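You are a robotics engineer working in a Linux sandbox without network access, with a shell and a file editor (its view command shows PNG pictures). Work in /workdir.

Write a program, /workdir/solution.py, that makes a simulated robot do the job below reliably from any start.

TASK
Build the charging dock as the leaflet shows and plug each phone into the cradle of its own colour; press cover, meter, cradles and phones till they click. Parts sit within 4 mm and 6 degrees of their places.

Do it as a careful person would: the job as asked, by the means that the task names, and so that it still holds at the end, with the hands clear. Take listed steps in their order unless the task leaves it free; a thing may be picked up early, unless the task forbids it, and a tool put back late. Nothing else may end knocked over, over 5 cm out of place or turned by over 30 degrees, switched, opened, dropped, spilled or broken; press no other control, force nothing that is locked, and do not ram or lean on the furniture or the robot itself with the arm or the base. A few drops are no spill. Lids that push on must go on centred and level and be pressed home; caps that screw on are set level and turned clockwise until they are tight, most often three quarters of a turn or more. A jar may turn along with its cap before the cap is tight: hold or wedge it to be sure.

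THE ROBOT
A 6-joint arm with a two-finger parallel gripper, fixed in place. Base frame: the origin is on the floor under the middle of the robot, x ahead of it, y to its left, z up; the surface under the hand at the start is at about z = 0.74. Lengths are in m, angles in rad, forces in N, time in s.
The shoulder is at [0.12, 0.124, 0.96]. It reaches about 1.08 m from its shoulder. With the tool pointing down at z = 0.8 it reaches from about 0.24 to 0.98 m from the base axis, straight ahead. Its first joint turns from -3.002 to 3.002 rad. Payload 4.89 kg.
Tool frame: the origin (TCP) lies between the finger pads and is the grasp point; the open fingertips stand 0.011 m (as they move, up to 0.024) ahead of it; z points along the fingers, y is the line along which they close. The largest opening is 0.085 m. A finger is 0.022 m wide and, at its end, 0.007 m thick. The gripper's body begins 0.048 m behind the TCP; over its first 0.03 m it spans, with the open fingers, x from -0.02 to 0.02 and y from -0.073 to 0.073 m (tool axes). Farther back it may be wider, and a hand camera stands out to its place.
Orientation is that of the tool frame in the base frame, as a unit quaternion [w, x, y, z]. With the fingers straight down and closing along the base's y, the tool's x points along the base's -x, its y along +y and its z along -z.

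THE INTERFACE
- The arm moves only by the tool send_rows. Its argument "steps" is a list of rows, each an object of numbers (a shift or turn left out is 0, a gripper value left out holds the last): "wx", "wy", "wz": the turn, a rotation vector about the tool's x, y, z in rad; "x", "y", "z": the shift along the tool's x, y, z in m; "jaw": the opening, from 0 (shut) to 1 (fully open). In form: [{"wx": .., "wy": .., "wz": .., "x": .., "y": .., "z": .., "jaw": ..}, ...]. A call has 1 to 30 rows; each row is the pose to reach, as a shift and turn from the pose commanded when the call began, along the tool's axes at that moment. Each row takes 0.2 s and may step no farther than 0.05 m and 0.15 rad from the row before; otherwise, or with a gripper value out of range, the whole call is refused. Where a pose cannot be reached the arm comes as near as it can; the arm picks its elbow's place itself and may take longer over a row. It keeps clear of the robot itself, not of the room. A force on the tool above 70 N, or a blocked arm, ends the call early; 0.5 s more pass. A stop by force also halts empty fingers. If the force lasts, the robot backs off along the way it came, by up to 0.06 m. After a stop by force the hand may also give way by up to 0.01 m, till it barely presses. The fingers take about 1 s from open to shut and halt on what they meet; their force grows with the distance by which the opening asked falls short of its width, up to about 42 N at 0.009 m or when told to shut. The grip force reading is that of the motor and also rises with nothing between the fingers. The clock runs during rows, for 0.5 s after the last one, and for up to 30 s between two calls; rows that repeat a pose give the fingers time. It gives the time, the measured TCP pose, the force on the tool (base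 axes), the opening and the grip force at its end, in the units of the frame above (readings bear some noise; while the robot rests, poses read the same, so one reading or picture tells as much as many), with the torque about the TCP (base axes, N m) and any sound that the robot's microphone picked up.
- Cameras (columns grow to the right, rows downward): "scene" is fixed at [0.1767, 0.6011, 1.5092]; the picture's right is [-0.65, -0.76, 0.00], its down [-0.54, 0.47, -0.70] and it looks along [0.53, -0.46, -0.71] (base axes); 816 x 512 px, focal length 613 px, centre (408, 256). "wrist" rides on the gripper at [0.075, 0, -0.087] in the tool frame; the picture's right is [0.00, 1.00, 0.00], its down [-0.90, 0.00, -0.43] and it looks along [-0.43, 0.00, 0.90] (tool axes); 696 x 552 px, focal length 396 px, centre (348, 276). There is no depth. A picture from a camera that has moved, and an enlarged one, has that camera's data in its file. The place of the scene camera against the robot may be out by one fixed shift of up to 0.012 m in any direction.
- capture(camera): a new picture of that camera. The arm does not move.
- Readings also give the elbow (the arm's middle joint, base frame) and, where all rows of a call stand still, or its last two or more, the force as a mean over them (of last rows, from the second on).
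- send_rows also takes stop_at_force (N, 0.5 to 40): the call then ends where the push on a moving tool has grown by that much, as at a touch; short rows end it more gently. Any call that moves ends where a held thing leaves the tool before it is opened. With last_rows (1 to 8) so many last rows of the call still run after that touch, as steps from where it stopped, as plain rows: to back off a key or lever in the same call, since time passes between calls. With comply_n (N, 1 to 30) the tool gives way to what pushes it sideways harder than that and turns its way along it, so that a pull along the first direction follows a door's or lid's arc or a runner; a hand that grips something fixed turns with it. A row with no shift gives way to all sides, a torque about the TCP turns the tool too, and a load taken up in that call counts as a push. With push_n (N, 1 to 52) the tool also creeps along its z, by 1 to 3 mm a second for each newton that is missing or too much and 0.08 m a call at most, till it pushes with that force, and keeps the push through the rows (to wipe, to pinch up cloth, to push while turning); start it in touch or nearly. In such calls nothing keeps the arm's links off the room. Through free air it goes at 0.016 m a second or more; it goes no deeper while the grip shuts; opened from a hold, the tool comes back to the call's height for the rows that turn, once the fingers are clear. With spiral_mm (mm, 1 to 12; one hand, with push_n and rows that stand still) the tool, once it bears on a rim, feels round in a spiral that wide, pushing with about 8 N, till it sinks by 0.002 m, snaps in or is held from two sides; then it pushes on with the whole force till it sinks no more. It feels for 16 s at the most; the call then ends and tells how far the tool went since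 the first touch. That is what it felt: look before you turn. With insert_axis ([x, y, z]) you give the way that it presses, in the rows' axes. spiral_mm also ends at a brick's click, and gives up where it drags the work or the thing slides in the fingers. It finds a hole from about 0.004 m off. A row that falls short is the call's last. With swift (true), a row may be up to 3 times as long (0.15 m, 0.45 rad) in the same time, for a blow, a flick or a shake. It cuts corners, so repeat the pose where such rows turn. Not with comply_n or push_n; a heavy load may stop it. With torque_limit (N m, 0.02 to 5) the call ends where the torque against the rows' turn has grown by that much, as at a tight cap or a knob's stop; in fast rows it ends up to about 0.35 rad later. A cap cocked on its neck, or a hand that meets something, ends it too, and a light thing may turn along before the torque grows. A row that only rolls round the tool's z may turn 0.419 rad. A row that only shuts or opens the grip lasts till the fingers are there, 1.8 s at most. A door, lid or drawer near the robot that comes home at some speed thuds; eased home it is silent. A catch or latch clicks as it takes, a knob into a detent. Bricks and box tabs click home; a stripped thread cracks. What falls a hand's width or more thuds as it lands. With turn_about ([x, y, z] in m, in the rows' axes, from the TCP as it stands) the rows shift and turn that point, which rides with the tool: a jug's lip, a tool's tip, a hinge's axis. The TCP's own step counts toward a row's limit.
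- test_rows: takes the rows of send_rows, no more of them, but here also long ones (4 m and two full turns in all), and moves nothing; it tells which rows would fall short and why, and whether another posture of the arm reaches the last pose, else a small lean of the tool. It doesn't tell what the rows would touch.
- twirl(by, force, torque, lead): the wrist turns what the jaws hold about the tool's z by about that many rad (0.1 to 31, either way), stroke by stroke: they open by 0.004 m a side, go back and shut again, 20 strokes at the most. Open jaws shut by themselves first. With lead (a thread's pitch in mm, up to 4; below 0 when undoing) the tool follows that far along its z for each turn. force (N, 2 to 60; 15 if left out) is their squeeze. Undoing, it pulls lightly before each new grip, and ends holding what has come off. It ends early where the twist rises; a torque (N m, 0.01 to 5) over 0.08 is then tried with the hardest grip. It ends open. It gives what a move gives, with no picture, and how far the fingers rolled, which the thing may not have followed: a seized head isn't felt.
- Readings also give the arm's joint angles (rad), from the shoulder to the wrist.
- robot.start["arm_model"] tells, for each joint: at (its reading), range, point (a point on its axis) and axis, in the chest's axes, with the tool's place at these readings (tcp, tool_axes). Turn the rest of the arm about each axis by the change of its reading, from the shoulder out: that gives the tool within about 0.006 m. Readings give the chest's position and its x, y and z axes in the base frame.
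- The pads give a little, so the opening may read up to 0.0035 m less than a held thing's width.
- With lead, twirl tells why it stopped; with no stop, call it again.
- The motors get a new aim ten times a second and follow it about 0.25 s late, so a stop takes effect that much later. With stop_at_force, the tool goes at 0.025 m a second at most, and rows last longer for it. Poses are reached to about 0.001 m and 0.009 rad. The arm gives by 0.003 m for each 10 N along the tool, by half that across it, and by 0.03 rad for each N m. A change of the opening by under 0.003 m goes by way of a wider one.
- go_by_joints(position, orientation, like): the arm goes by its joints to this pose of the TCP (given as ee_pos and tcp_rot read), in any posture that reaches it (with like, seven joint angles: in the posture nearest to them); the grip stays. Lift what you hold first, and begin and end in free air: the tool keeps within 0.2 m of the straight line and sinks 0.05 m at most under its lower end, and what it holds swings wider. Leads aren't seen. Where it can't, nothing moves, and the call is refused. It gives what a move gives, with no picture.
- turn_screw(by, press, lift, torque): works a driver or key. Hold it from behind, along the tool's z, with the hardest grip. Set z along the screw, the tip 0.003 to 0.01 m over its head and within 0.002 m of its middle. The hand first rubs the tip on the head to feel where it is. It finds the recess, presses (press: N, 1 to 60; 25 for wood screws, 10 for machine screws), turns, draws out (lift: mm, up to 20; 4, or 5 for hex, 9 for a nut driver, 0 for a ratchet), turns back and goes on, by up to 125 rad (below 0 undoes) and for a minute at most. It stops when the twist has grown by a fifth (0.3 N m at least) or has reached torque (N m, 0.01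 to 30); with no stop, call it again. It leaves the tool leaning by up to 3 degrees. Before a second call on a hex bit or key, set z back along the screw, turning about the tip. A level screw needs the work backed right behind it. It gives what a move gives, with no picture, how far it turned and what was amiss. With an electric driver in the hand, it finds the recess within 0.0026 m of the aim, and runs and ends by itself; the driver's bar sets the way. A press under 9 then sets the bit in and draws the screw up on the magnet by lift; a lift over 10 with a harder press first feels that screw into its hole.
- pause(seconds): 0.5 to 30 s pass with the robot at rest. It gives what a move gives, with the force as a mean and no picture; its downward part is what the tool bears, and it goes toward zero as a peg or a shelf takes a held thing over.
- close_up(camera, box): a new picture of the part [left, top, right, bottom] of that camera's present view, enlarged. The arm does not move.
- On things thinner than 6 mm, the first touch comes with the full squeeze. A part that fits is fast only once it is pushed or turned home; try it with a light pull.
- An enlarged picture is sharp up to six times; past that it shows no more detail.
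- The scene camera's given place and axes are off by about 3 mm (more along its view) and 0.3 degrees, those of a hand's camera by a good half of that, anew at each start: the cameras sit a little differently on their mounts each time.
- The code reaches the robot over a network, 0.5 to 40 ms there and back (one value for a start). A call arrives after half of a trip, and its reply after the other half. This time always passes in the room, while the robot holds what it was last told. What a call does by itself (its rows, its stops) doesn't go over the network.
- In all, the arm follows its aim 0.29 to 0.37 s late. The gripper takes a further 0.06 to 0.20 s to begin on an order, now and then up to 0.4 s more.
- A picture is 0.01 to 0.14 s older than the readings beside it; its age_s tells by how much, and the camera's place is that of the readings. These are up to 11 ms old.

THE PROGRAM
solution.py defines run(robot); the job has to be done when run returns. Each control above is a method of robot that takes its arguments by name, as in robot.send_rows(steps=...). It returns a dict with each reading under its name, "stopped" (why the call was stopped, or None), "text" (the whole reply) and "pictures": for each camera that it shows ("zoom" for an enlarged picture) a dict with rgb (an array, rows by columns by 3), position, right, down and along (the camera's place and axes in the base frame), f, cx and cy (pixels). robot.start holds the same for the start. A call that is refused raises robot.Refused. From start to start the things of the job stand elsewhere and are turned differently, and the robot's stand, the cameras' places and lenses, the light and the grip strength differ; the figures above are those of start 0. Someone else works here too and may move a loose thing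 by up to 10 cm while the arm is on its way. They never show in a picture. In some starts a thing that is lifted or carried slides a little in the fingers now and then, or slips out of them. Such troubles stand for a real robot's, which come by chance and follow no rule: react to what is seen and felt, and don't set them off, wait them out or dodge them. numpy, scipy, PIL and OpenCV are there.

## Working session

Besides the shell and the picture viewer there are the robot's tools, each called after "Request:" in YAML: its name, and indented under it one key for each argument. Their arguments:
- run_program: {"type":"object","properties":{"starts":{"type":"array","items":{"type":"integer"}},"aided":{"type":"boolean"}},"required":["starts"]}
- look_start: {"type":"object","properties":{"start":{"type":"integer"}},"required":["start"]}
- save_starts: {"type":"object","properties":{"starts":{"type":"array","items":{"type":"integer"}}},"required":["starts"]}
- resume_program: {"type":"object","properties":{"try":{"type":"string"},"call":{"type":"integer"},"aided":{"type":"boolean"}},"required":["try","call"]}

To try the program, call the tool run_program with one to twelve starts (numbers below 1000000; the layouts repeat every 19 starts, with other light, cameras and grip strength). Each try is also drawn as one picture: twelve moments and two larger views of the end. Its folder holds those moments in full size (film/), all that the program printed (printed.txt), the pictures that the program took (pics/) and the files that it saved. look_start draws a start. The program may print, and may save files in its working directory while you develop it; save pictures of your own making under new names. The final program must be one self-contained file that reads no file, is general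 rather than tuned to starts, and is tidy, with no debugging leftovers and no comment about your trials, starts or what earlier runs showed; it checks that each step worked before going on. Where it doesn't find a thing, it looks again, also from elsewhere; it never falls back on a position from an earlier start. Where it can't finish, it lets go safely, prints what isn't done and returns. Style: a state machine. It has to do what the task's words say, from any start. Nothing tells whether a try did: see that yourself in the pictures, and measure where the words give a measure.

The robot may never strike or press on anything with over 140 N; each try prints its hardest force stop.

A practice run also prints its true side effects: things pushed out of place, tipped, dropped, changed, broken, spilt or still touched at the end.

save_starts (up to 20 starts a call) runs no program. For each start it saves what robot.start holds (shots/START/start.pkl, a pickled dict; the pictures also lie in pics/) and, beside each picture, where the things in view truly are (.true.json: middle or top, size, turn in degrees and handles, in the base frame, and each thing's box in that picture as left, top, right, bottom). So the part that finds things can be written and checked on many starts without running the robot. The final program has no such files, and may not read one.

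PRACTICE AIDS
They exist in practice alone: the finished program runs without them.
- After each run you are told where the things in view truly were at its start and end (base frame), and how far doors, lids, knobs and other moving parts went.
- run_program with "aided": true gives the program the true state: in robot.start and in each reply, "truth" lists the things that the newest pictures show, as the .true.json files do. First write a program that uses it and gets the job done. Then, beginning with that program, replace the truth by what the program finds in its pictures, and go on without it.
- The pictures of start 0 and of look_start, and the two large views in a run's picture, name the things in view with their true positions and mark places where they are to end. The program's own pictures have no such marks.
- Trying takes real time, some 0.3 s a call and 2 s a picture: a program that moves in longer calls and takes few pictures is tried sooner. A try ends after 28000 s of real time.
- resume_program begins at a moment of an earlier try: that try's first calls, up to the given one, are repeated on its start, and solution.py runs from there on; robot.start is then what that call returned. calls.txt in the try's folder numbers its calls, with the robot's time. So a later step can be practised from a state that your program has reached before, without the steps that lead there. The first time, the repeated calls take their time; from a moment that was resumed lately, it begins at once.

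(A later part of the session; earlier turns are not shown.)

```bash
cd /workdir/dev; cat src/40_arm.py src/50_bench.py
```

```text
# ---------------------------------------------------------------- moving

HAND_DOWN = np.diag([-1.0, 1.0, -1.0, 1.0])
FULL_OPENING = 0.085
SHORTFALL = "out of reach, approached as far as the arm can"


def hand_pose(position, yaw, pitch=0.0):
    """Fingers down; at yaw 0 the camera is on the robot's side.  Pitch turns the camera's gaze downward."""
    return upright(*position, yaw) @ HAND_DOWN @ pose(turn=(0, pitch, 0))


def split_turn(tool):
    """The hand's orientation as a yaw and, in the axes turned by it, a lean about a level axis."""
    x, y, z, w = Rotation.from_matrix((tool @ HAND_DOWN)[:3, :3]).as_quat()
    yaw = wrap(2 * math.atan2(z, w))
    return yaw, rotvec(pose(turn=(0, 0, -yaw)) @ tool @ HAND_DOWN)


class Kinematics:
    """Closed-form reach of the arm in its elbow-up posture."""
    WRIST_LIMIT = 2.95

    def __init__(self, start):
        model = start["arm_model"]
        points, across = np.array(model["point"]), np.array(model["axis"][1])
        flat = points - np.outer((points - points[0]) @ across, across)
        self.origin = points[0] + start["chest position"]
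        self.upper, self.fore = np.linalg.norm(flat[3] - flat[1]), np.linalg.norm(flat[4] - flat[3])
        self.knuckle = np.linalg.norm(np.cross(points[6] - points[5], model["axis"][6]))
        self.sideways = (points[5] - points[0]) @ across
        self.hand = np.linalg.norm(np.cross(np.array(model["tcp"]) - points[5], model["axis"][5]))

    def wrist_joints(self, tool):
        """The first joint's angle and the places of the three wrist joints, from the hand inward."""
        wrist = tool[:3, 3] - self.hand * tool[:3, 2]
        x, y, _ = wrist - self.origin
        first = math.atan2(y, x) - math.asin(min(1, self.sideways / math.hypot(x, y)))
        across = np.array([-math.sin(first), math.cos(first), 0])
        middle = wrist - self.knuckle * unit(np.cross(tool[:3, 2], across))
        return first, wrist, middle, middle - self.sideways * across

    def solve(self, tool):
        """The first joint, the elbow's bend (zero beyond reach) and the last joint."""
        first, wrist, middle, inner = self.wrist_joints(tool)
        cosine = (math.dist(inner, self.origin) ** 2 - self.upper ** 2 - self.fore ** 2) / (2 * self.upper * self.fore)
        x, y, _ = (wrist - middle) @ tool[:3, :3]
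        return first, math.acos(np.clip(cosine, -1, 1)), math.atan2(y, -x)

    def reaches(self, tool, bend=0.2):
        _, elbow, last = self.solve(tool)
        return bend < elbow < 2.8 and abs(last) < self.WRIST_LIMIT

    def links(self, tool):
        """Points along the middle of the wrist and the forearm."""
        _, wrist, middle, inner = self.wrist_joints(tool)
        toward = unit(inner - self.origin)
        span = math.dist(inner, self.origin)
        along = (span ** 2 + self.upper ** 2 - self.fore ** 2) / (2 * span)
        rise = math.sqrt(max(0, self.upper ** 2 - along ** 2))
        elbow = self.origin + along * toward + rise * unit(UP - toward[2] * toward)
        return np.vstack([np.linspace(a, b, 10) for a, b in itertools.pairwise((wrist, middle, inner, elbow))])

    def line(self, start, goal, stride, turn=0.13):
        """Poses from start to goal; the wrist turns the way that its joint allows."""
        (yaw_a, lean_a), (yaw_b, lean_b) = split_turn(start), split_turn(goal)
        (first_a, _, last_a), (first_b, _, last_b) = self.solve(start), self.solve(goal)
        swing = (first_b - last_b) - (first_a - last_a)
        swing += wrap(yaw_b - yaw_a - swing)
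        shift = goal[:3, 3] - start[:3, 3]
        angle = abs(swing) + np.linalg.norm(lean_b - lean_a)
        count = max(1, math.ceil(max(np.linalg.norm(shift) / stride, angle / turn)))
        return [upright(*start[:3, 3] + s * shift, yaw_a + s * swing) @ pose(turn=lean_a + s * (lean_b - lean_a))
                @ HAND_DOWN for s in np.arange(1, count + 1) / count]


class Arm:
    """Sends the hand to poses in the base frame and takes pictures with its camera."""

    def __init__(self, robot):
        self.robot = robot
        self.kinematics = Kinematics(robot.start)
        self.mount = MOUNT
        self.camera_offsets = []
        self.white = None
        self.sounds = Counter()
        self.read(robot.start)
        self.aim = self.tool

    def read(self, reply):
        w, x, y, z = reply["tcp_rot"]
        self.tool = pose(reply["ee_pos"], Rotation.from_quat([x, y, z, w]).as_rotvec())
        self.opening = reply["grip_width"]
        self.force = np.array(reply.get("mean force", reply["wrist_force"]))
        self.halted = bool(reply["stopped"]) or SHORTFALL in reply
        self.listen(reply)

    def listen(self, reply):
        self.sounds.update({sound: str(reply.get("heard")).count(sound) for sound in ("snap", "pop")})

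    def send(self, poses, opening=None, **options):
        """Runs through the poses; True if nothing ended the move early."""
        while poses:
            batch, poses = poses[:30], poses[30:]
            rows = [dict(zip(("x", "y", "z", "wx", "wy", "wz"), map(float, twist(inverse(self.aim) @ T))))
                    for T in batch]
            if opening is not None:
                for row in rows:
                    row["jaw"] = float(np.clip(opening / FULL_OPENING, 0, 1))
            try:
                self.read(self.robot.send_rows(steps=rows, **options))
            except self.robot.Refused:
                return False
            self.aim = self.tool if self.halted else batch[-1]
            if self.halted:
                return False
        return True

    def move(self, *goals, opening=None, stride=0.04, rest=0, **options):
        """Straight lines through the goals, halting at each; rest adds rows at the last one."""
        poses = []
        for goal in goals:
            poses += poses[-1:] + self.kinematics.line(poses[-1] if poses else self.aim, goal, stride)
        return self.send(poses + poses[-1:] * rest, opening, **options)

    def set_opening(self, opening):
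        self.send([self.aim], opening)

    def window(self, points):
        """The part of the wrist camera's view that holds the points."""
        whole = View(self.robot.start["pictures"]["wrist"], self.tool @ self.mount)
        size = np.array(whole.rgb.shape[1::-1], float)
        pixels = whole.project(points)
        low, high = np.clip(pixels.min(0), 0, size), np.clip(pixels.max(0), 0, size)
        span = size * np.clip(((high - low) / size).max(), 1 / 5, 1)
        corner = np.clip((low + high - span) / 2, 0, size - span)
        return [int(v) for v in (*corner, *(corner + span))]

    def look(self, window=None):
        """A wrist picture, whole or enlarged."""
        reply = self.robot.close_up(camera="wrist", box=window) if window else self.robot.capture(camera="wrist")
        picture = reply["pictures"]["zoom" if window else "wrist"]
        self.listen(reply)
        # The camera's stated axes have more digits than the tool's, but a fixed offset against them.
        stated = stated_camera(picture)
        nominal = self.tool @ MOUNT
        self.camera_offsets.append(np.concatenate([stated[:3, 3] - nominal[:3, 3], rotvec(stated @ inverse(nominal))]))
        offset = np.mean(self.camera_offsets, axis=0)
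        camera = pose(turn=-offset[3:]) @ stated
        camera[:3, 3] = (stated[:3, 3] - offset[:3] + nominal[:3, 3]) / 2
        self.tool = camera @ inverse(MOUNT)
        return View(picture, self.tool @ self.mount, hand_boxes(self.tool, self.opening)[:9], self.white)


def stated_camera(picture):
    axes = np.column_stack([picture["right"], picture["down"], picture["along"]])
    return pose(picture["position"], Rotation.from_matrix(axes).as_rotvec())



# ---------------------------------------------------------------- the bench

HOVER = 52 * MM
STEEPEST = math.cos(60 * DEG)
TABLE_SLACK = (0.004, 0.004, 0.002, 0.005, 0.005, 0.07)
SLOT_SLACK = (0.003, 0.0015, 0.001, 0.008, 0.03, 0.015)
DOCK_SLACK = (0.0015, 0.0015, 0.0003, 0.002, 0.001, 0.01)


@dataclass(eq=False)
class Thing:
    """A thing on the bench.  Its pose is kept in the frame of what holds it, if anything does."""
    name: str
    kind: Kind
    colour: str = None
    base: "Thing" = None
    seat: np.ndarray = None
    holder: "Thing" = None
    local: np.ndarray = None
    fallen: bool = False

    @property
    def known(self):
        return self.holder.known if self.holder else self.local is not None

    @property
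    def frame(self):
        return self.holder.frame @ self.local if self.holder else self.local

    @property
    def upper_face(self):
        return max(self.kind.faces, key=lambda face: (self.frame @ face.frame)[2, 2])

    def put(self, frame, holder=None):
        self.holder, self.local = holder, inverse(holder.frame) @ frame if holder else frame


@dataclass
class Grip:
    """A way to hold a part: its pose in the tool's frame, its width between the fingers and how deep they reach.

    A grip that is askew is only good for moving the part aside or turning it over.
    """
    hold: np.ndarray
    width: float
    depth: float
    askew: bool

    @property
    def opening(self):
        return min(FULL_OPENING, self.width + 0.013)

    def tool_for(self, frame):
        return frame @ inverse(self.hold)

    def best_face(self, kind, gap=0.0):
        """The number of the first face that can be up when the part is set down, the hand so far over the table."""
        for number, face in enumerate(kind.faces):
            tool = self.tool_for(face.rest)
            steady = face.size[:2].min() > 0.01 and tool[2, 2] < -STEEPEST
            if steady and apply(tool, hand_points(self.width))[:, 2].min() > gap:
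                return number
        return None


def grips(kind, face, rolls):
    """The ways to hold a part by the face that is up, each with its cost."""
    toppled = face is not kind.faces[0]
    depth = 0.7 * min(face.size[2], kind.height, 26 * MM) if toppled else kind.grip_depth
    if face.size[2] < 0.01:
        depth = face.size[2] + MM
    pitches = (-0.65, -0.3, 0, 0.3, 0.92) if toppled else np.arange(-5, 5) * 0.13
    middle = pose((0, 0, -depth / 2))
    for quarter in range(4):
        length, width = face.size[quarter % 2], face.size[1 - quarter % 2]
        if width > FULL_OPENING - 0.010:
            continue
        reach = fingertip(width)
        shifts = np.linspace(-1, 1, 9) * length / 2 if toppled else np.linspace(-1, 1, 5) * max(0, length / 2 - 0.015)
        awkward = 3 if width < 0.01 else 0.2 * (width > length > 0.01) + 0.3 * (kind is PHONE and quarter > 0)
        for pitch, shift in itertools.product(pitches, np.unique(shifts)):
            tool = hand_pose((0, 0, 0), quarter * math.pi / 2, pitch)
            along = np.cross(tool[:3, 1], UP)
            x, y, _ = apply(tool, (0, 0, reach - depth / 2)) + shift * along
            tool[:3, 3] = -x, -y, reach * math.cos(pitch) + 0.011 * abs(math.sin(pitch)) - depth
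            for roll in rolls:
                cost = awkward + max(-2 * pitch, 4 * pitch) + 30 * abs(shift) + (roll != 0) + 250 * width * abs(roll)
                rolled = face.frame @ middle @ pose(turn=roll * along) @ inverse(middle) @ tool
                yield cost, Grip(inverse(rolled), width, depth, roll != 0)


def turning_grips(kind, face):
    """The ways to hold a toppled part: a block is set down nearer to upright, a plate goes straight to its place."""
    for cost, grip in grips(kind, face, [0]):
        if kind.size[0] < 0.01:
            if grip.hold[2, 2] < -STEEPEST:
                yield cost, grip
        elif (number := grip.best_face(kind, 2.5 * MM)) is not None:
            yield cost + 10 * ((number + 1) // 2), replace(grip, askew=True)


@lru_cache
def hand_points(opening):
    boxes = hand_boxes(np.eye(4), opening)
    return np.vstack([box.surface(0.004 if k % 4 < 2 and k < 8 else 0.011) for k, box in enumerate(boxes)])


class Bench:
    """What is known of the things on the bench, and the ways around them."""

    def __init__(self, kinematics):
        self.kinematics = kinematics
        self.table = TABLE_Z
        self.board, self.dock = Thing("leaflet", BOARD), Thing("dock", DOCK)
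        self.phone_rack, self.divider_rack = Thing("phone rack", PHONE_RACK), Thing("divider rack", DIVIDER_RACK)
        module = Thing("power module", MODULE, None, self.dock, mm(MODULE_X, 0, 18))
        cover = Thing("cover", COVER, None, module, mm(MODULE_X, 0, 28))
        meter = Thing("meter", METER, None, cover, mm(MODULE_X, 0, 36.5))
        cradles = [Thing(f"{colour} cradle", CRADLE, colour, self.dock, mm(x, 0, 22))
                   for colour, x in zip(COLOURS, BAY_X)]
        dividers = [Thing(f"divider {k + 1}", DIVIDER, None, self.dock, mm(x, 0, 66), self.divider_rack,
                          pose(mm(rack_x, 0, 63))) for k, (x, rack_x) in enumerate(zip(SLOT_X, DIVIDER_RACK_X))]
        self.phones = [Thing(f"{cradle.colour} phone", PHONE, cradle.colour, cradle, cradle.seat + mm(0, 0, 128),
                             self.phone_rack, pose(mm(rack_x, 0, 119))) for cradle, rack_x in zip(cradles, PHONE_RACK_X)]
        self.parts = [module, cover, meter, *cradles, *dividers, *self.phones]
        self.things = [self.board, self.phone_rack, self.divider_rack, self.dock, *self.parts]

    def contents(self, holder):
        return [part for part in self.parts if part.holder is holder]

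    def boxes(self, *without):
        return [thing.kind.box(thing.frame) for thing in self.things if thing.known and thing not in without]

    def place_of(self, part):
        """Where a part belongs, in line with what it goes onto."""
        place = pose(part.seat)
        if part.base.holder is self.dock:
            place = upright(*part.base.local[:2, 3], part.seat[2], math.atan(math.tan(yaw_of(part.base.local))))
        return self.dock.frame @ place

    def stances(self, part):
        """The poses that a part may have in its place: till it has clicked, a phone tips against a wall of its slot."""
        pivot = pose((0, 0, part.kind.sink / 2 - part.kind.height))
        leans = (0, 0.07, -0.07) if part.kind is PHONE else (0,)
        return [self.place_of(part) @ pivot @ pose(turn=(0, lean, 0)) @ inverse(pivot) for lean in leans]

    # finding things

    def measure(self, thing, views, guesses, slack, kind=None):
        """Fits a thing, with all that it holds, to the pictures; gives the best fit that the guesses lead to."""
        kind, inside = kind or thing.kind, self.contents(thing)
        edges = kind.edges
        if thing is self.dock:
            for part in inside:
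                edges = edges.joined(part.kind.edges, part.local)
        fits = [Fit(np.eye(4))]
        for guess in guesses:
            blinds = [*self.boxes(thing, *inside), *(part.kind.box(guess @ part.local) for part in inside)]
            judge = partial(likeness, views, kind, thing.colour, blinds=blinds)
            fit = fit_edges(views, edges, guess, slack, blinds, judge)
            fit.merit = fit.support * judge(fit.frame[None])[0]
            fit.convincing = fit.merit > kind.least_merit and fit.seen * len(views) > 0.12
            fits.insert(-1, fit)
        return max(fits, key=lambda fit: fit.merit)

    def measure_at_rest(self, thing, views, guesses, holder):
        """Fits a thing that stands in a holder or on the table, or that has fallen and may lie any way round."""
        if holder or not thing.fallen:
            return self.measure(thing, views, guesses, SLOT_SLACK if holder else TABLE_SLACK)
        # Only the features of its top tell which way round it lies; where they don't show, the first guess stands.
        kind = thing.kind.all_round
        turns = [kind.turned(turn) for turn in (np.zeros(3), *math.pi * np.eye(3))][:2 if kind.symmetric else 4]
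        fits = [self.measure(thing, views, [guess @ turn], (*0.005 - 0.004 * abs(guess[2, :3]), 0.05, 0.05, 0.05), kind)
                for guess in guesses for turn in turns]
        return max(fits, default=Fit(np.eye(4)),
                   key=lambda fit: fit.seen * (fit.support - 0.35) + fit.merit / 8 + 0.02 * (fit is fits[0]))

    def find(self, thing, views, guesses, holder=None):
        """Takes the best of the guesses for a thing's pose; True if the pictures bear it out."""
        fit = self.measure_at_rest(thing, views, guesses, holder)
        if fit.convincing:
            flipped = thing.kind.symmetric and thing.known and fit.frame[:3, 0] @ thing.frame[:3, 0] < 0
            thing.put(fit.frame @ HALF_TURN if flipped else fit.frame, holder)
        return fit.convincing

    def search(self, thing, views, level):
        """Looks all over the pictures for a thing that stands at that level; True if they show it."""
        kind, others = thing.kind, self.boxes(thing, *self.contents(thing))
        rest = pose((0, 0, level + kind.height))
        guesses = [guess for view in views for guess in sightings(view, kind, thing.colour, rest, others)
                   if all(box.distance(guess[:3, 3] - UP * kind.height / 2) > 0 for box in others)]
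        guesses = np.reshape(guesses, (-1, 4, 4))
        order = np.argsort(-likeness(views, kind, thing.colour, guesses, others)) if len(guesses) else []
        return self.find(thing, views, guesses[order[:6]])

    def sort_phones(self, views):
        """Tells by the colours which phone stands in which slot of the rack, and which way round."""
        phones = self.contents(self.phone_rack)
        slots = np.array([phone.frame @ flip for phone in phones for flip in (np.eye(4), HALF_TURN)])
        blinds = [PHONE.box(phone.frame, -MM) for phone in phones]
        merits = np.array([likeness(views, PHONE, phone.colour, slots, blinds).reshape(-1, 2) for phone in phones])
        for k, slot in zip(*linear_sum_assignment(merits.max(2), maximize=True)):
            phones[k].put(slots[2 * slot + merits[k, slot].argmax()], self.phone_rack)

    def update(self, thing, views):
        """Finds a thing where it was, or else on the table; True if the pictures show it."""
        if thing.holder is self.phone_rack:
            self.sort_phones(views)
        found = (thing.known and self.find(thing, views, [thing.frame], thing.holder)
                 or not thing.holder and self.search(thing, views, self.table))
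        if found and thing in (self.phone_rack, self.divider_rack):
            # A row of slots also matches when it is slid along itself.
            self.find(thing, views, [thing.frame @ pose(mm(slide, 0, 0)) for slide in (0, 18, -18, 36, -36)])
        if found and thing is self.phone_rack and self.contents(thing):
            self.sort_phones(views)
        return found

    def recover(self, part, views, spot):
        """Finds a part that was last seen at a spot and stands upright: in its seat, in its rack or on the table."""
        near_seat = math.dist(spot[:2], self.place_of(part)[:2, 3]) < 0.06
        if near_seat and self.find(part, views, self.stances(part), self.dock):
            return True
        if part.holder:
            self.update(part.holder, views)
        return (part.holder or not part.fallen) and self.update(part, views)

    def rummage(self, part, views, spot):
        """Finds a part that fell near a spot, however it lies."""
        levels = self.table, self.dock.frame[2, 3]
        return self.find(part, views, tumbles(views, part.kind, part.colour, spot, levels, self.boxes(part)))

    def take_stock(self, views):
        for thing in self.things:
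            if not thing.holder:
                self.update(thing, views)

    # keeping clear

    def clearance(self, tools, points, boxes, enough):
        """The least gap between the boxes or the table and the arm, whose hand and load are given as points."""
        least = enough
        for tool in tools:
            hand, links = apply(tool, points), self.kinematics.links(tool)
            least = min(least, hand[:, 2].min() - self.table, links[:, 2].min() - 0.06 - self.table)
            for box in boxes:
                least = min(least, box.distance(links).min() - 0.052)
                if box.distance(tool[:3, 3]) < 0.22 + least:
                    least = min(least, box.distance(hand).min())
            if least < 0:
                break
        return least

    def drawn_in(self, tool, height):
        """The pose raised to a height, and brought as much nearer as the arm needs there."""
        tool = shifted(tool, UP * (height - tool[2, 3]))
        inward = unit((self.kinematics.origin - tool[:3, 3]) * (1, 1, 0))
        for _ in range(25):
            if self.kinematics.solve(tool)[1] > 0.25:
                break
            tool = shifted(tool, 0.01 * inward)
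        return tool

    def route(self, start, goal, points, boxes):
        """The corners of the lowest way up, across and down that keeps clear of the boxes, or None."""
        ends = self.clearance([start, goal], points, boxes, 0.012)
        for margin in (0.012, 0.004):
            for height in max(start[2, 3], goal[2, 3]) + np.arange(0, 0.4, 0.02):
                corners = [start, self.drawn_in(start, height), self.drawn_in(goal, height), goal]
                up, across, down = (self.kinematics.line(a, b, 0.012, 0.08) for a, b in itertools.pairwise(corners))
                steep = min(ends, margin) - 0.002
                if (all(self.kinematics.reaches(tool, 0.1) for tool in up + across + down)
                        and self.clearance(across, points, boxes, margin) >= margin
                        and self.clearance(up + down, points, boxes, steep) >= steep):
                    return [b for a, b in itertools.pairwise(corners) if not np.allclose(a, b, atol=1e-4)] or [goal]
        return None

    def with_load(self, part, grip):
        """The points of the hand with a part in it."""
        return np.vstack([hand_points(grip.width), part.kind.box(grip.hold).surface(0.008)])

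    def choose_grip(self, part):
        """The handiest grip to pick the part up, carry it and set it in, and its turn in its place; or None."""
        boxes, place = self.boxes(part), self.place_of(part)
        flips = [np.eye(4), HALF_TURN] if part.kind.symmetric else [np.eye(4)]
        face, rolls = part.upper_face, [0] if part.holder else np.arange(-3, 4) * 0.13
        ways = grips(part.kind, face, rolls) if face is part.kind.faces[0] else turning_grips(part.kind, face)
        options = []
        for (cost, grip), flip in itertools.product(ways, flips):
            pick, put = grip.tool_for(part.frame), grip.tool_for(part.frame if grip.askew else place @ flip)
            tools = pick, shifted(pick, UP * HOVER), put, shifted(put, UP * (part.kind.sink + part.kind.hover))
            if all(map(self.kinematics.reaches, tools)):
                turns = sum(self.kinematics.solve(tool)[2] ** 2 for tool in (pick, put))
                options.append((cost + 0.05 * turns, grip, flip, tools))
        best, least = None, math.inf
        for cost, grip, flip, (pick, lifted, put, hover) in sorted(options, key=lambda option: option[0]):
            if cost >= least:
                break
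            gap = self.clearance([pick, shifted(pick, UP * HOVER / 2), lifted], hand_points(grip.opening), boxes, 0.007)
            cost += 250 * (0.007 - gap)
            if (gap > 0.001 and cost < least
                    and self.clearance([shifted(put, UP * 0.003)], hand_points(grip.width + 0.006), boxes, 0.001) > 0
                    and self.route(lifted, hover, self.with_load(part, grip), boxes)):
                best, least = (grip, flip), cost
        return best

    def free_spots(self, part, grip):
        """Poses in which a held part can be set down, best first: its slot in the rack, or room between the things."""
        if part.holder not in (None, self.dock):
            yield from (part.frame @ pose((shift * MM, 0, 0)) for shift in (0, 1.5, -1.5, 3, -3))
            return
        boxes, number = self.boxes(part), grip.best_face(part.kind)
        if number is not None:
            places = [thing.frame[:2, 3] for thing in self.things if thing.known and thing is not self.board]
            spots = np.vstack([np.linspace(a, b, 6)[1:-1] for a, b in itertools.combinations(places, 2)])
            spots = np.column_stack([spots, np.full(len(spots), self.table)])
            room = np.min([box.distance(spots) for box in boxes], axis=0) - part.kind.size[:2].max() / 2
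            way = np.linalg.norm(spots[:, :2] - part.frame[:2, 3], axis=1)
            order = np.argsort(0.05 * way + 0.2 * abs(np.hypot(*spots.T[:2]) - 0.6) - np.minimum(room, 0.1))
            order = order[(room[order] > 0.01) & (way[order] > 0.04)][:20]
            rest = part.kind.faces[number].rest
            yaw = split_turn(grip.tool_for(part.frame))[0] - split_turn(grip.tool_for(rest))[0]
            for k, eighths in itertools.product(order, (1, -1, 0, 2, -2, 3, -3, 4)):
                frame = upright(*spots[k], yaw + eighths * math.pi / 4) @ rest
                tool = grip.tool_for(frame)
                if self.kinematics.reaches(tool) and self.clearance([tool], hand_points(grip.opening), boxes, MM) > 0:
                    yield frame
        yield part.frame

    def pokes(self, part):
        """Poses, best first, in which the shut fingertips rest on a part that sits in the dock.

        The cover is pressed at one end; a cradle with a phone in it too, with the hand leaning outward.
        A loose phone is pressed with the fingers' inner edge, so that it is free of them when its latch rights it.
        """
        crowded = any(other.base is part and other.holder is self.dock for other in self.phones)
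        ends = (1, -1) if crowded or part.kind is COVER else (0,)
        side = np.sign(apply(inverse(self.place_of(part)), part.frame[:3, 3])[0]) * (part.kind is PHONE)
        slants = [(0.45, 0), (0.55, 0), (0.7, 0)] if crowded else [(0, 0), (0, 0.25), (0, -0.25)]
        options = []
        for end, quarter, (lean, pitch) in itertools.product(ends, range(4), slants):
            half_x, half_y = mm(7, 11) if quarter % 2 else mm(11, 7)
            edge = part.frame @ pose((0, end * part.kind.size[1] / 2, 0), (-end * lean, 0, 0))
            spot = side * (half_x - 4.5 * MM), end * (half_y - (4 if crowded else 7) * MM), 0.011 * abs(pitch)
            tool = edge @ hand_pose(spot, quarter * math.pi / 2, pitch) @ pose((0, 0, -fingertip(0)))
            poses = [tool @ pose((0, 0, -back)) for back in (0.002, 0.03, 0.06)]
            if all(map(self.kinematics.reaches, poses)):
                gap = self.clearance(poses, hand_points(0), self.boxes(part), 0.002)
                cost = abs(self.kinematics.solve(tool)[2]) + 10 * lean + 40 * abs(pitch) - 3000 * gap
                options.append((cost, tool, gap))
        return [tool for _, tool, gap in sorted(options, key=lambda option: option[0]) if gap > 0]
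```

```bash
cd /workdir/dev; cat src/60_job.py
```

```text
# ---------------------------------------------------------------- the job

class State(Enum):
    SURVEY = auto()
    CALIBRATE = auto()
    CHOOSE = auto()
    LOCATE = auto()
    SEARCH = auto()
    GRASP = auto()
    PARK = auto()
    CARRY = auto()
    ALIGN = auto()
    AIM = auto()
    INSERT = auto()
    PRESS = auto()
    RELEASE = auto()
    CHECK = auto()
    PUSH = auto()
    FINISH = auto()
    DONE = auto()


# Where the camera looks (x, y) and from how far, with the hand's yaw and pitch; one list for each round.
SURVEY_ROUNDS = (
    [((x, y), 0.555, 0, 0.28) for x, y in ((0.5, -0.45), (0.58, -0.22), (0.58, 0.01), (0.58, 0.24), (0.51, 0.46))],
    [((0.85 * math.cos(b), 0.85 * math.sin(b)), 0.5, b, 0.1) for b in (1.0, 0.6, 0.2, -0.2, -0.6, -1.0)],
    [((0.7 * math.cos(b), 0.7 * math.sin(b)), 0.45, b + 1.4, 0.2) for b in (-0.8, -0.4, 0, 0.4, 0.8)])

# From where a missing thing is looked for: the side and the hand's pitch.  The flat views are for one that fell.
SEARCH_SIDES = ((0, 0.2), (1.0, 0.2), (-1.0, 0.2), (-1.5, -0.2), (0, -0.2), (1.5, -0.2))

# How often a state may be entered for one part.
PATIENCE = {State.SURVEY: 3, State.LOCATE: 15, State.SEARCH: 8, State.PARK: 7, State.CARRY: 10, State.ALIGN: 15}

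# Where a part's foot is dipped toward its seat, in steps of its play; it is measured anew before each group.
DIPS = ([(0, 0), (0, 0), (1, 0), (-1, 0)],
        [(0, 0), (0, 1), (0, -1), (2, 0), (-2, 0)],
        [(1, 1), (-1, -1), (1, -1), (-1, 1), (0, 2), (0, -2)])
GAP = 3 * MM


class Job:
    """The state machine.  Each state is a method that returns the next state."""

    def __init__(self, robot):
        self.arm = Arm(robot)
        self.bench = Bench(self.arm.kinematics)
        self.doubts, self.views, self.dips = [], [], []
        self.visits = Counter()
        self.part = self.grip = self.sought = self.last_seen = None
        self.flip = np.eye(4)
        self.trim = np.zeros(2)
        self.weight = 0
        self.holding = self.calibrated = False

    def run(self):
        state = State.SURVEY
        while state is not State.DONE:
            self.visits[state] += 1
            if self.visits[state] > PATIENCE.get(state, math.inf):
                state = State.FINISH
            state = getattr(self, state.name.lower())()

    @property
    def done(self):
        return self.bench.contents(self.bench.dock)

    # moving and looking

    def shape(self, opening):
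        if self.holding:
            return self.bench.with_load(self.part, self.grip), self.bench.boxes(self.part)
        return hand_points(round(opening, 3)), self.bench.boxes()

    def go(self, goal, opening=None):
        """Moves to a pose around all that is known; True if the hand got there."""
        corners = self.bench.route(self.arm.aim, goal, *self.shape(max(opening or 0, self.arm.opening)))
        return corners is not None and self.arm.move(*corners, opening=opening)

    def rise(self, height, **options):
        return self.arm.move(shifted(self.arm.aim, UP * height), **options)

    def picture(self, points=None):
        view = self.arm.look(None if points is None else self.arm.window(points))
        if self.holding:
            view.blinds.append(self.part.kind.box(self.held(), 3 * MM))
        return view

    def views_of(self, spot, distance, yaw, pitch, points=None):
        """A picture of a spot on the table, from as near to the wanted side as the arm gets (none or one)."""
        for flatter, farther in itertools.product((0, 0.15, 0.3, 0.45, 0.6), (1, 1.2, 1.4)):
            tool = hand_pose((0, 0, 0), yaw, pitch - flatter)
            gaze = apply(tool @ MOUNT, np.array([0, -0.12, 1]) * distance * farther)
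            tool = shifted(tool, (*spot[:2], self.bench.table) - gaze)
            free = self.bench.clearance([tool], *self.shape(FULL_OPENING), 0.03) >= 0.03
            if free and self.arm.kinematics.reaches(tool) and self.go(tool, None if self.holding else FULL_OPENING):
                return [self.picture(points)]
        return []

    def confirm_dock(self, view):
        """Corrects the dock's place from a close picture; False if it isn't there."""
        dock = self.bench.dock
        fit = self.bench.measure(dock, [view], [dock.frame], DOCK_SLACK)
        if fit.merit > 0.45:
            dock.put(fit.frame)
        return fit.merit > 0.45

    def look_for(self, thing, last_seen=None):
        self.sought, self.last_seen = thing, thing.frame if last_seen is None else last_seen
        return State.SEARCH

    # the part in the hand

    def held(self):
        return self.arm.tool @ self.grip.hold

    def tool_over(self, height):
        """The tool's pose that has the held part so high above its place."""
        return self.grip.tool_for(self.bench.place_of(self.part) @ pose((*self.trim, height)) @ self.flip)

    def foot(self):
        """Where the held part's foot is, counted from its seat."""
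        foot = pose((0, 0, -self.part.kind.height))
        return (inverse(self.bench.place_of(self.part) @ foot) @ self.held() @ foot)[:3, 3]

    def still_holding(self):
        self.holding = abs(self.arm.opening - self.grip.width - MM) < 5 * MM
        return self.holding

    def lost(self):
        """The part has left the fingers.  If it had only been lifted, it is likely back where it stood."""
        self.part.fallen = True
        if math.dist(self.held()[:2, 3], self.part.frame[:2, 3]) < 0.02:
            return State.LOCATE
        return self.look_for(self.part, self.held())

    def lower(self, heights):
        """Steps the part down, yielding to the walls of its seat; gives the next state once it clicks or bears."""
        arm, kind = self.arm, self.part.kind
        lever = np.linalg.norm(apply(self.grip.hold, (0, 0, -kind.height)))
        give = 0.7 * (0.15 * MM + 0.03 * lever ** 2)
        for height in heights:
            arm.move(self.tool_over(height), rest=2)
            push, left = arm.force[2] - self.weight, self.foot()[2]
            if arm.sounds["snap"]:
                return State.RELEASE
            if not self.still_holding():
                return self.lost()
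            if push > 5 and left > kind.sink / 2 + 1.5 * MM:
                return State.AIM
            if push > (18 if kind.clicks or left > 2 * MM else 5):
                return State.RELEASE if left < 2 * MM else State.ALIGN
            side = (arm.force @ self.bench.dock.frame[:3, :3])[:2]
            self.trim = self.trim + give * (side - np.clip(side, -0.5, 0.5))
        return None

    def let_go(self, margin):
        self.arm.set_opening(min(FULL_OPENING, self.grip.width + margin))
        self.holding = False
        self.rise(HOVER, stride=0.02)

    def set_down(self):
        """Stands the held part on a free spot, feeling for it; True if it is out of the hand."""
        for spot in self.bench.free_spots(self.part, self.grip):
            tool = self.grip.tool_for(spot)
            above = shifted(tool, UP * HOVER)
            if self.arm.kinematics.reaches(above) and self.go(above):
                self.arm.move(shifted(tool, -UP * 3 * MM), stop_at_force=4)
                if self.arm.tool[2, 3] - tool[2, 3] < 7 * MM:
                    self.let_go(0.013)
                    self.part.put(spot, self.part.holder if self.part.holder is not self.bench.dock else None)
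                    return True
                self.arm.move(above)
            if not self.still_holding():
                return True
        return False

    def clicks_missing(self):
        """How many latches are still open, going by the sounds since the last part was done."""
        return self.part.kind.clicks + self.arm.sounds["pop"] - self.arm.sounds["snap"]

    def poke(self, part, force):
        """Presses on a part with the shut fingertips, till it clicks or bears that force."""
        arm = self.arm
        for tool in self.bench.pokes(part):
            ready, near = (tool @ pose((0, 0, -back)) for back in (0.06, 0.005))
            if self.go(ready, 0):
                snaps = arm.sounds["snap"]
                if arm.move(near, stop_at_force=5):
                    for depth in np.arange(-2, 14) * MM:
                        arm.move(tool @ pose((0, 0, depth)))
                        push = np.linalg.norm(arm.force)
                        if arm.sounds["snap"] > snaps or push > force or depth > 5 * MM and push < 2:
                            break
                arm.move(ready, stride=0.02)
                return

    # the states

    def survey(self):
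        """Looks over the whole table, and from other sides while something is missing."""
        self.views = []
        for stations in SURVEY_ROUNDS:
            self.views += [view for station in stations for view in self.views_of(*station)]
            if self.arm.white is None:
                self.arm.white = white_of(self.views)
            for view in self.views:
                view.white = self.arm.white
            self.bench.take_stock(self.views)
            if all(thing.known for thing in self.bench.things):
                break
        if not self.bench.dock.known:
            return State.SURVEY
        return State.CHOOSE if self.calibrated else State.CALIBRATE

    def calibrate(self):
        """Finds how the camera sits on the hand, from views of the dock from all sides."""
        dock = self.bench.dock
        corners = DOCK.box(dock.frame, 0.01).surface(1)
        views = [view for yaw, pitch in ((2.3, 0), (1.4, 0.1), (0.5, 0.35), (-0.4, -0.1), (-1.6, 0.2))
                 for view in self.views_of(dock.frame[:3, 3], 0.31, yaw, pitch, corners)]
        slack = (0.003,) * 3 + (0.02,) * 3
        fit = fit_edges(views, DOCK.edges, dock.frame, slack, self.bench.boxes(dock), mount_slack=0.003)
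        if len(views) < 3 or fit.support < 0.6:
            return State.SURVEY
        self.arm.mount = self.arm.mount @ fit.mount
        for view in self.views:
            view.camera = view.camera @ fit.mount
        self.bench.table = fit.frame[2, 3] - DOCK.height
        self.bench.take_stock(self.views)
        dock.put(fit.frame)
        self.calibrated = True
        return State.CHOOSE

    def choose(self):
        """Takes the leaflet's next part."""
        if self.holding:
            return State.CARRY
        part = next((part for part in self.bench.parts if part not in self.done), None)
        if part is not self.part:
            if self.part and self.clicks_missing() > 0:
                self.doubts.append(f"a click was missing when the {self.part.name} went in")
            self.part, self.visits, self.arm.sounds = part, Counter(), Counter()
        if part is None:
            return State.FINISH
        return State.LOCATE if part.known else State.SURVEY

    def locate(self):
        """Goes over the part and measures it from close by."""
        part, bench = self.part, self.bench
        choice = bench.choose_grip(part)
        if choice is None:
            return self.look_for(part)
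        self.grip, self.flip = choice
        if not self.go(shifted(self.grip.tool_for(part.frame), UP * HOVER), self.grip.opening):
            return self.look_for(part)
        views, expected = [self.picture()], part.frame
        guesses = [expected, expected @ HALF_TURN] if part.kind is PHONE and part.holder else [expected]
        fit = bench.measure_at_rest(part, views, guesses, part.holder)
        if not fit.convincing and not (self.sought is part and fit.support > 0.45):
            return self.look_for(part)
        part.put(fit.frame, part.holder)
        change = twist(inverse(expected) @ fit.frame)
        return State.GRASP if np.linalg.norm(change * (1, 1, 1, 0.05, 0.05, 0.05)) < 8 * MM else State.LOCATE

    def search(self):
        """Looks from several sides around the place where a thing was last seen, and then everywhere."""
        thing, bench, spot = self.sought, self.bench, self.last_seen[:3, 3]
        seek, views = bench.update if thing is bench.dock else partial(bench.recover, spot=spot), []
        for side, pitch in SEARCH_SIDES if thing.fallen else SEARCH_SIDES[:3]:
            views += self.views_of(spot, 0.42, math.atan2(spot[1], spot[0]) + side, pitch)
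            if len(views) > bool(thing.holder) and seek(thing, views):
                return State.CHECK if thing.holder is bench.dock else State.CHOOSE
        if thing.fallen and views and bench.rummage(thing, views, spot):
            return State.CHOOSE
        if not thing.holder:
            thing.put(None)
        return State.SURVEY

    def grasp(self):
        """Lowers the fingers around the part, shuts them and lifts it."""
        arm, part = self.arm, self.part
        tool = self.grip.tool_for(part.frame)
        arm.move(shifted(tool, UP * (self.grip.depth + 6 * MM)))
        if arm.move(tool, stop_at_force=7):
            arm.set_opening(0)
            if self.still_holding():
                self.grip.hold = inverse(arm.tool) @ part.frame
                self.trim, self.sought = np.zeros(2), None
                self.visits[State.AIM] = self.visits[State.PUSH] = 0
                self.rise(HOVER, stride=0.015)
                if not self.still_holding():
                    return self.lost()
                return State.PARK if self.grip.askew else State.CARRY
            arm.set_opening(self.grip.opening)
        arm.move(shifted(tool, UP * HOVER))
        return State.LOCATE if self.visits[State.GRASP] % 3 else State.SURVEY

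    def park(self):
        """Sets the part down to grip it afresh."""
        return State.LOCATE if self.set_down() else State.CARRY

    def carry(self):
        """Brings the part over its place."""
        arrived = self.go(self.tool_over(self.part.kind.sink + self.part.kind.hover))
        if not self.still_holding():
            return self.lost()
        return State.ALIGN if arrived else State.PARK

    def align(self):
        """Measures where the dock stands now and how the part sits in the fingers."""
        arm, part = self.arm, self.part
        arm.move(self.tool_over(part.kind.sink + part.kind.hover), stride=0.015)
        if not self.confirm_dock(self.picture()) and self.sought is not self.bench.dock:
            return self.look_for(self.bench.dock)
        window = arm.window(part.kind.box(self.held(), 0.012).surface(1))
        upper = arm.look(window)
        arm.move(self.tool_over(part.kind.sink + part.kind.hover - 20 * MM))
        if not self.still_holding():
            return self.lost()
        view = arm.look(window)
        view.layers.append(upper.rgb)
        closing = np.abs(self.grip.hold[1, :3])
        slack = np.concatenate([0.003 - 0.002 * closing, 0.015 + 0.045 * closing])
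        fit = max((self.bench.measure(part, [view], [self.held()], slack * wider) for wider in (1, 3)),
                  key=lambda fit: fit.merit)
        if fit.support > 0.4:
            self.grip.hold = inverse(arm.tool) @ fit.frame
        group = self.visits[State.AIM] // 4
        if group >= len(DIPS):
            return State.PARK
        self.dips = list(DIPS[group])
        return State.AIM

    def aim(self):
        """Lines the part's foot up just above its seat."""
        arm, kind = self.arm, self.part.kind
        if not self.dips:
            return State.ALIGN
        wanted = self.trim = kind.play * np.array(self.dips.pop(0))
        for _ in range(3):
            arm.move(self.tool_over(kind.sink + GAP), stride=0.02, rest=2)
            miss = self.foot()[:2] - wanted
            self.trim = self.trim - 0.7 * miss
            if np.linalg.norm(miss) < MM:
                break
        self.weight = arm.force[2]
        return State.INSERT if self.still_holding() else self.lost()

    def insert(self):
        """Feels the part into its seat, till just short of the floor.

        A latch jerks its part straight; against the grip that can unlatch the part underneath, so there it is let go.
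        """
        then = State.RELEASE if self.part.base.kind.clicks and not self.visits[State.RELEASE] else State.PRESS
        return self.lower(np.arange(self.part.kind.sink - 3.5 * MM, 2 * MM, -4 * MM)) or then

    def press(self):
        """Presses the part home in the grip."""
        return self.lower(np.arange(1, -20, -1.5) * MM) or State.ALIGN

    def release(self):
        self.let_go(0.007 if self.part.kind is CRADLE else 0.013)
        return State.CHECK

    def check(self):
        """Looks whether the part sits in its place, and goes on once every latch has clicked."""
        part, bench = self.part, self.bench
        part.put(bench.place_of(part) @ self.flip)
        if not np.allclose(self.arm.aim, self.tool_over(HOVER), atol=0.015):
            self.go(self.tool_over(HOVER), self.grip.opening)
        view = self.picture()
        self.confirm_dock(view)
        place = bench.place_of(part) @ self.flip
        fit = bench.measure(part, [view], [stance @ self.flip for stance in bench.stances(part)], SLOT_SLACK)
        if fit.support < 0.4 and self.sought is not part:
            return self.look_for(part)
        loose, miss = part.kind.clicks and not self.arm.sounds["snap"], math.dist(fit.frame[:3, 3], place[:3, 3])
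        exact = fit.merit > 0.8 and part.kind.height < 0.05 and miss < 1.5 * MM
        part.put(fit.frame if exact or loose and self.visits[State.PUSH] != 2 else place, bench.dock)
        if self.clicks_missing() > 0 and self.visits[State.PUSH] < 3:
            return State.PUSH
        if loose and (miss > 4 * MM or self.visits[State.RELEASE] < 2):
            part.put(fit.frame, None if part.base is bench.dock else part.base)
            return State.LOCATE
        return State.CHOOSE

    def push(self):
        """Presses home with the fingertips the part, if it has not clicked, and whatever has come loose."""
        part, sounds = self.part, self.arm.sounds
        if part.kind.clicks and not sounds["snap"]:
            self.poke(part, 22)
        for suspect in dict.fromkeys([part.base, *self.done[::-1]]):
            if suspect.kind.clicks and sounds["pop"] and self.clicks_missing() > 0:
                self.poke(suspect, 10)
        return State.CHECK

    def finish(self):
        """Empties the hand, takes it clear and tells what is left."""
        if self.holding:
            self.set_down()
        self.rise(0.08)
        left = [part.name for part in self.bench.parts if part not in self.done]
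        print("Not done: " + ", ".join(left) if left else "The dock is built and the phones are plugged in.")
        for doubt in self.doubts:
            print("Unsure: " + doubt)
        return State.DONE


def run(robot):
    Job(robot).run()
```

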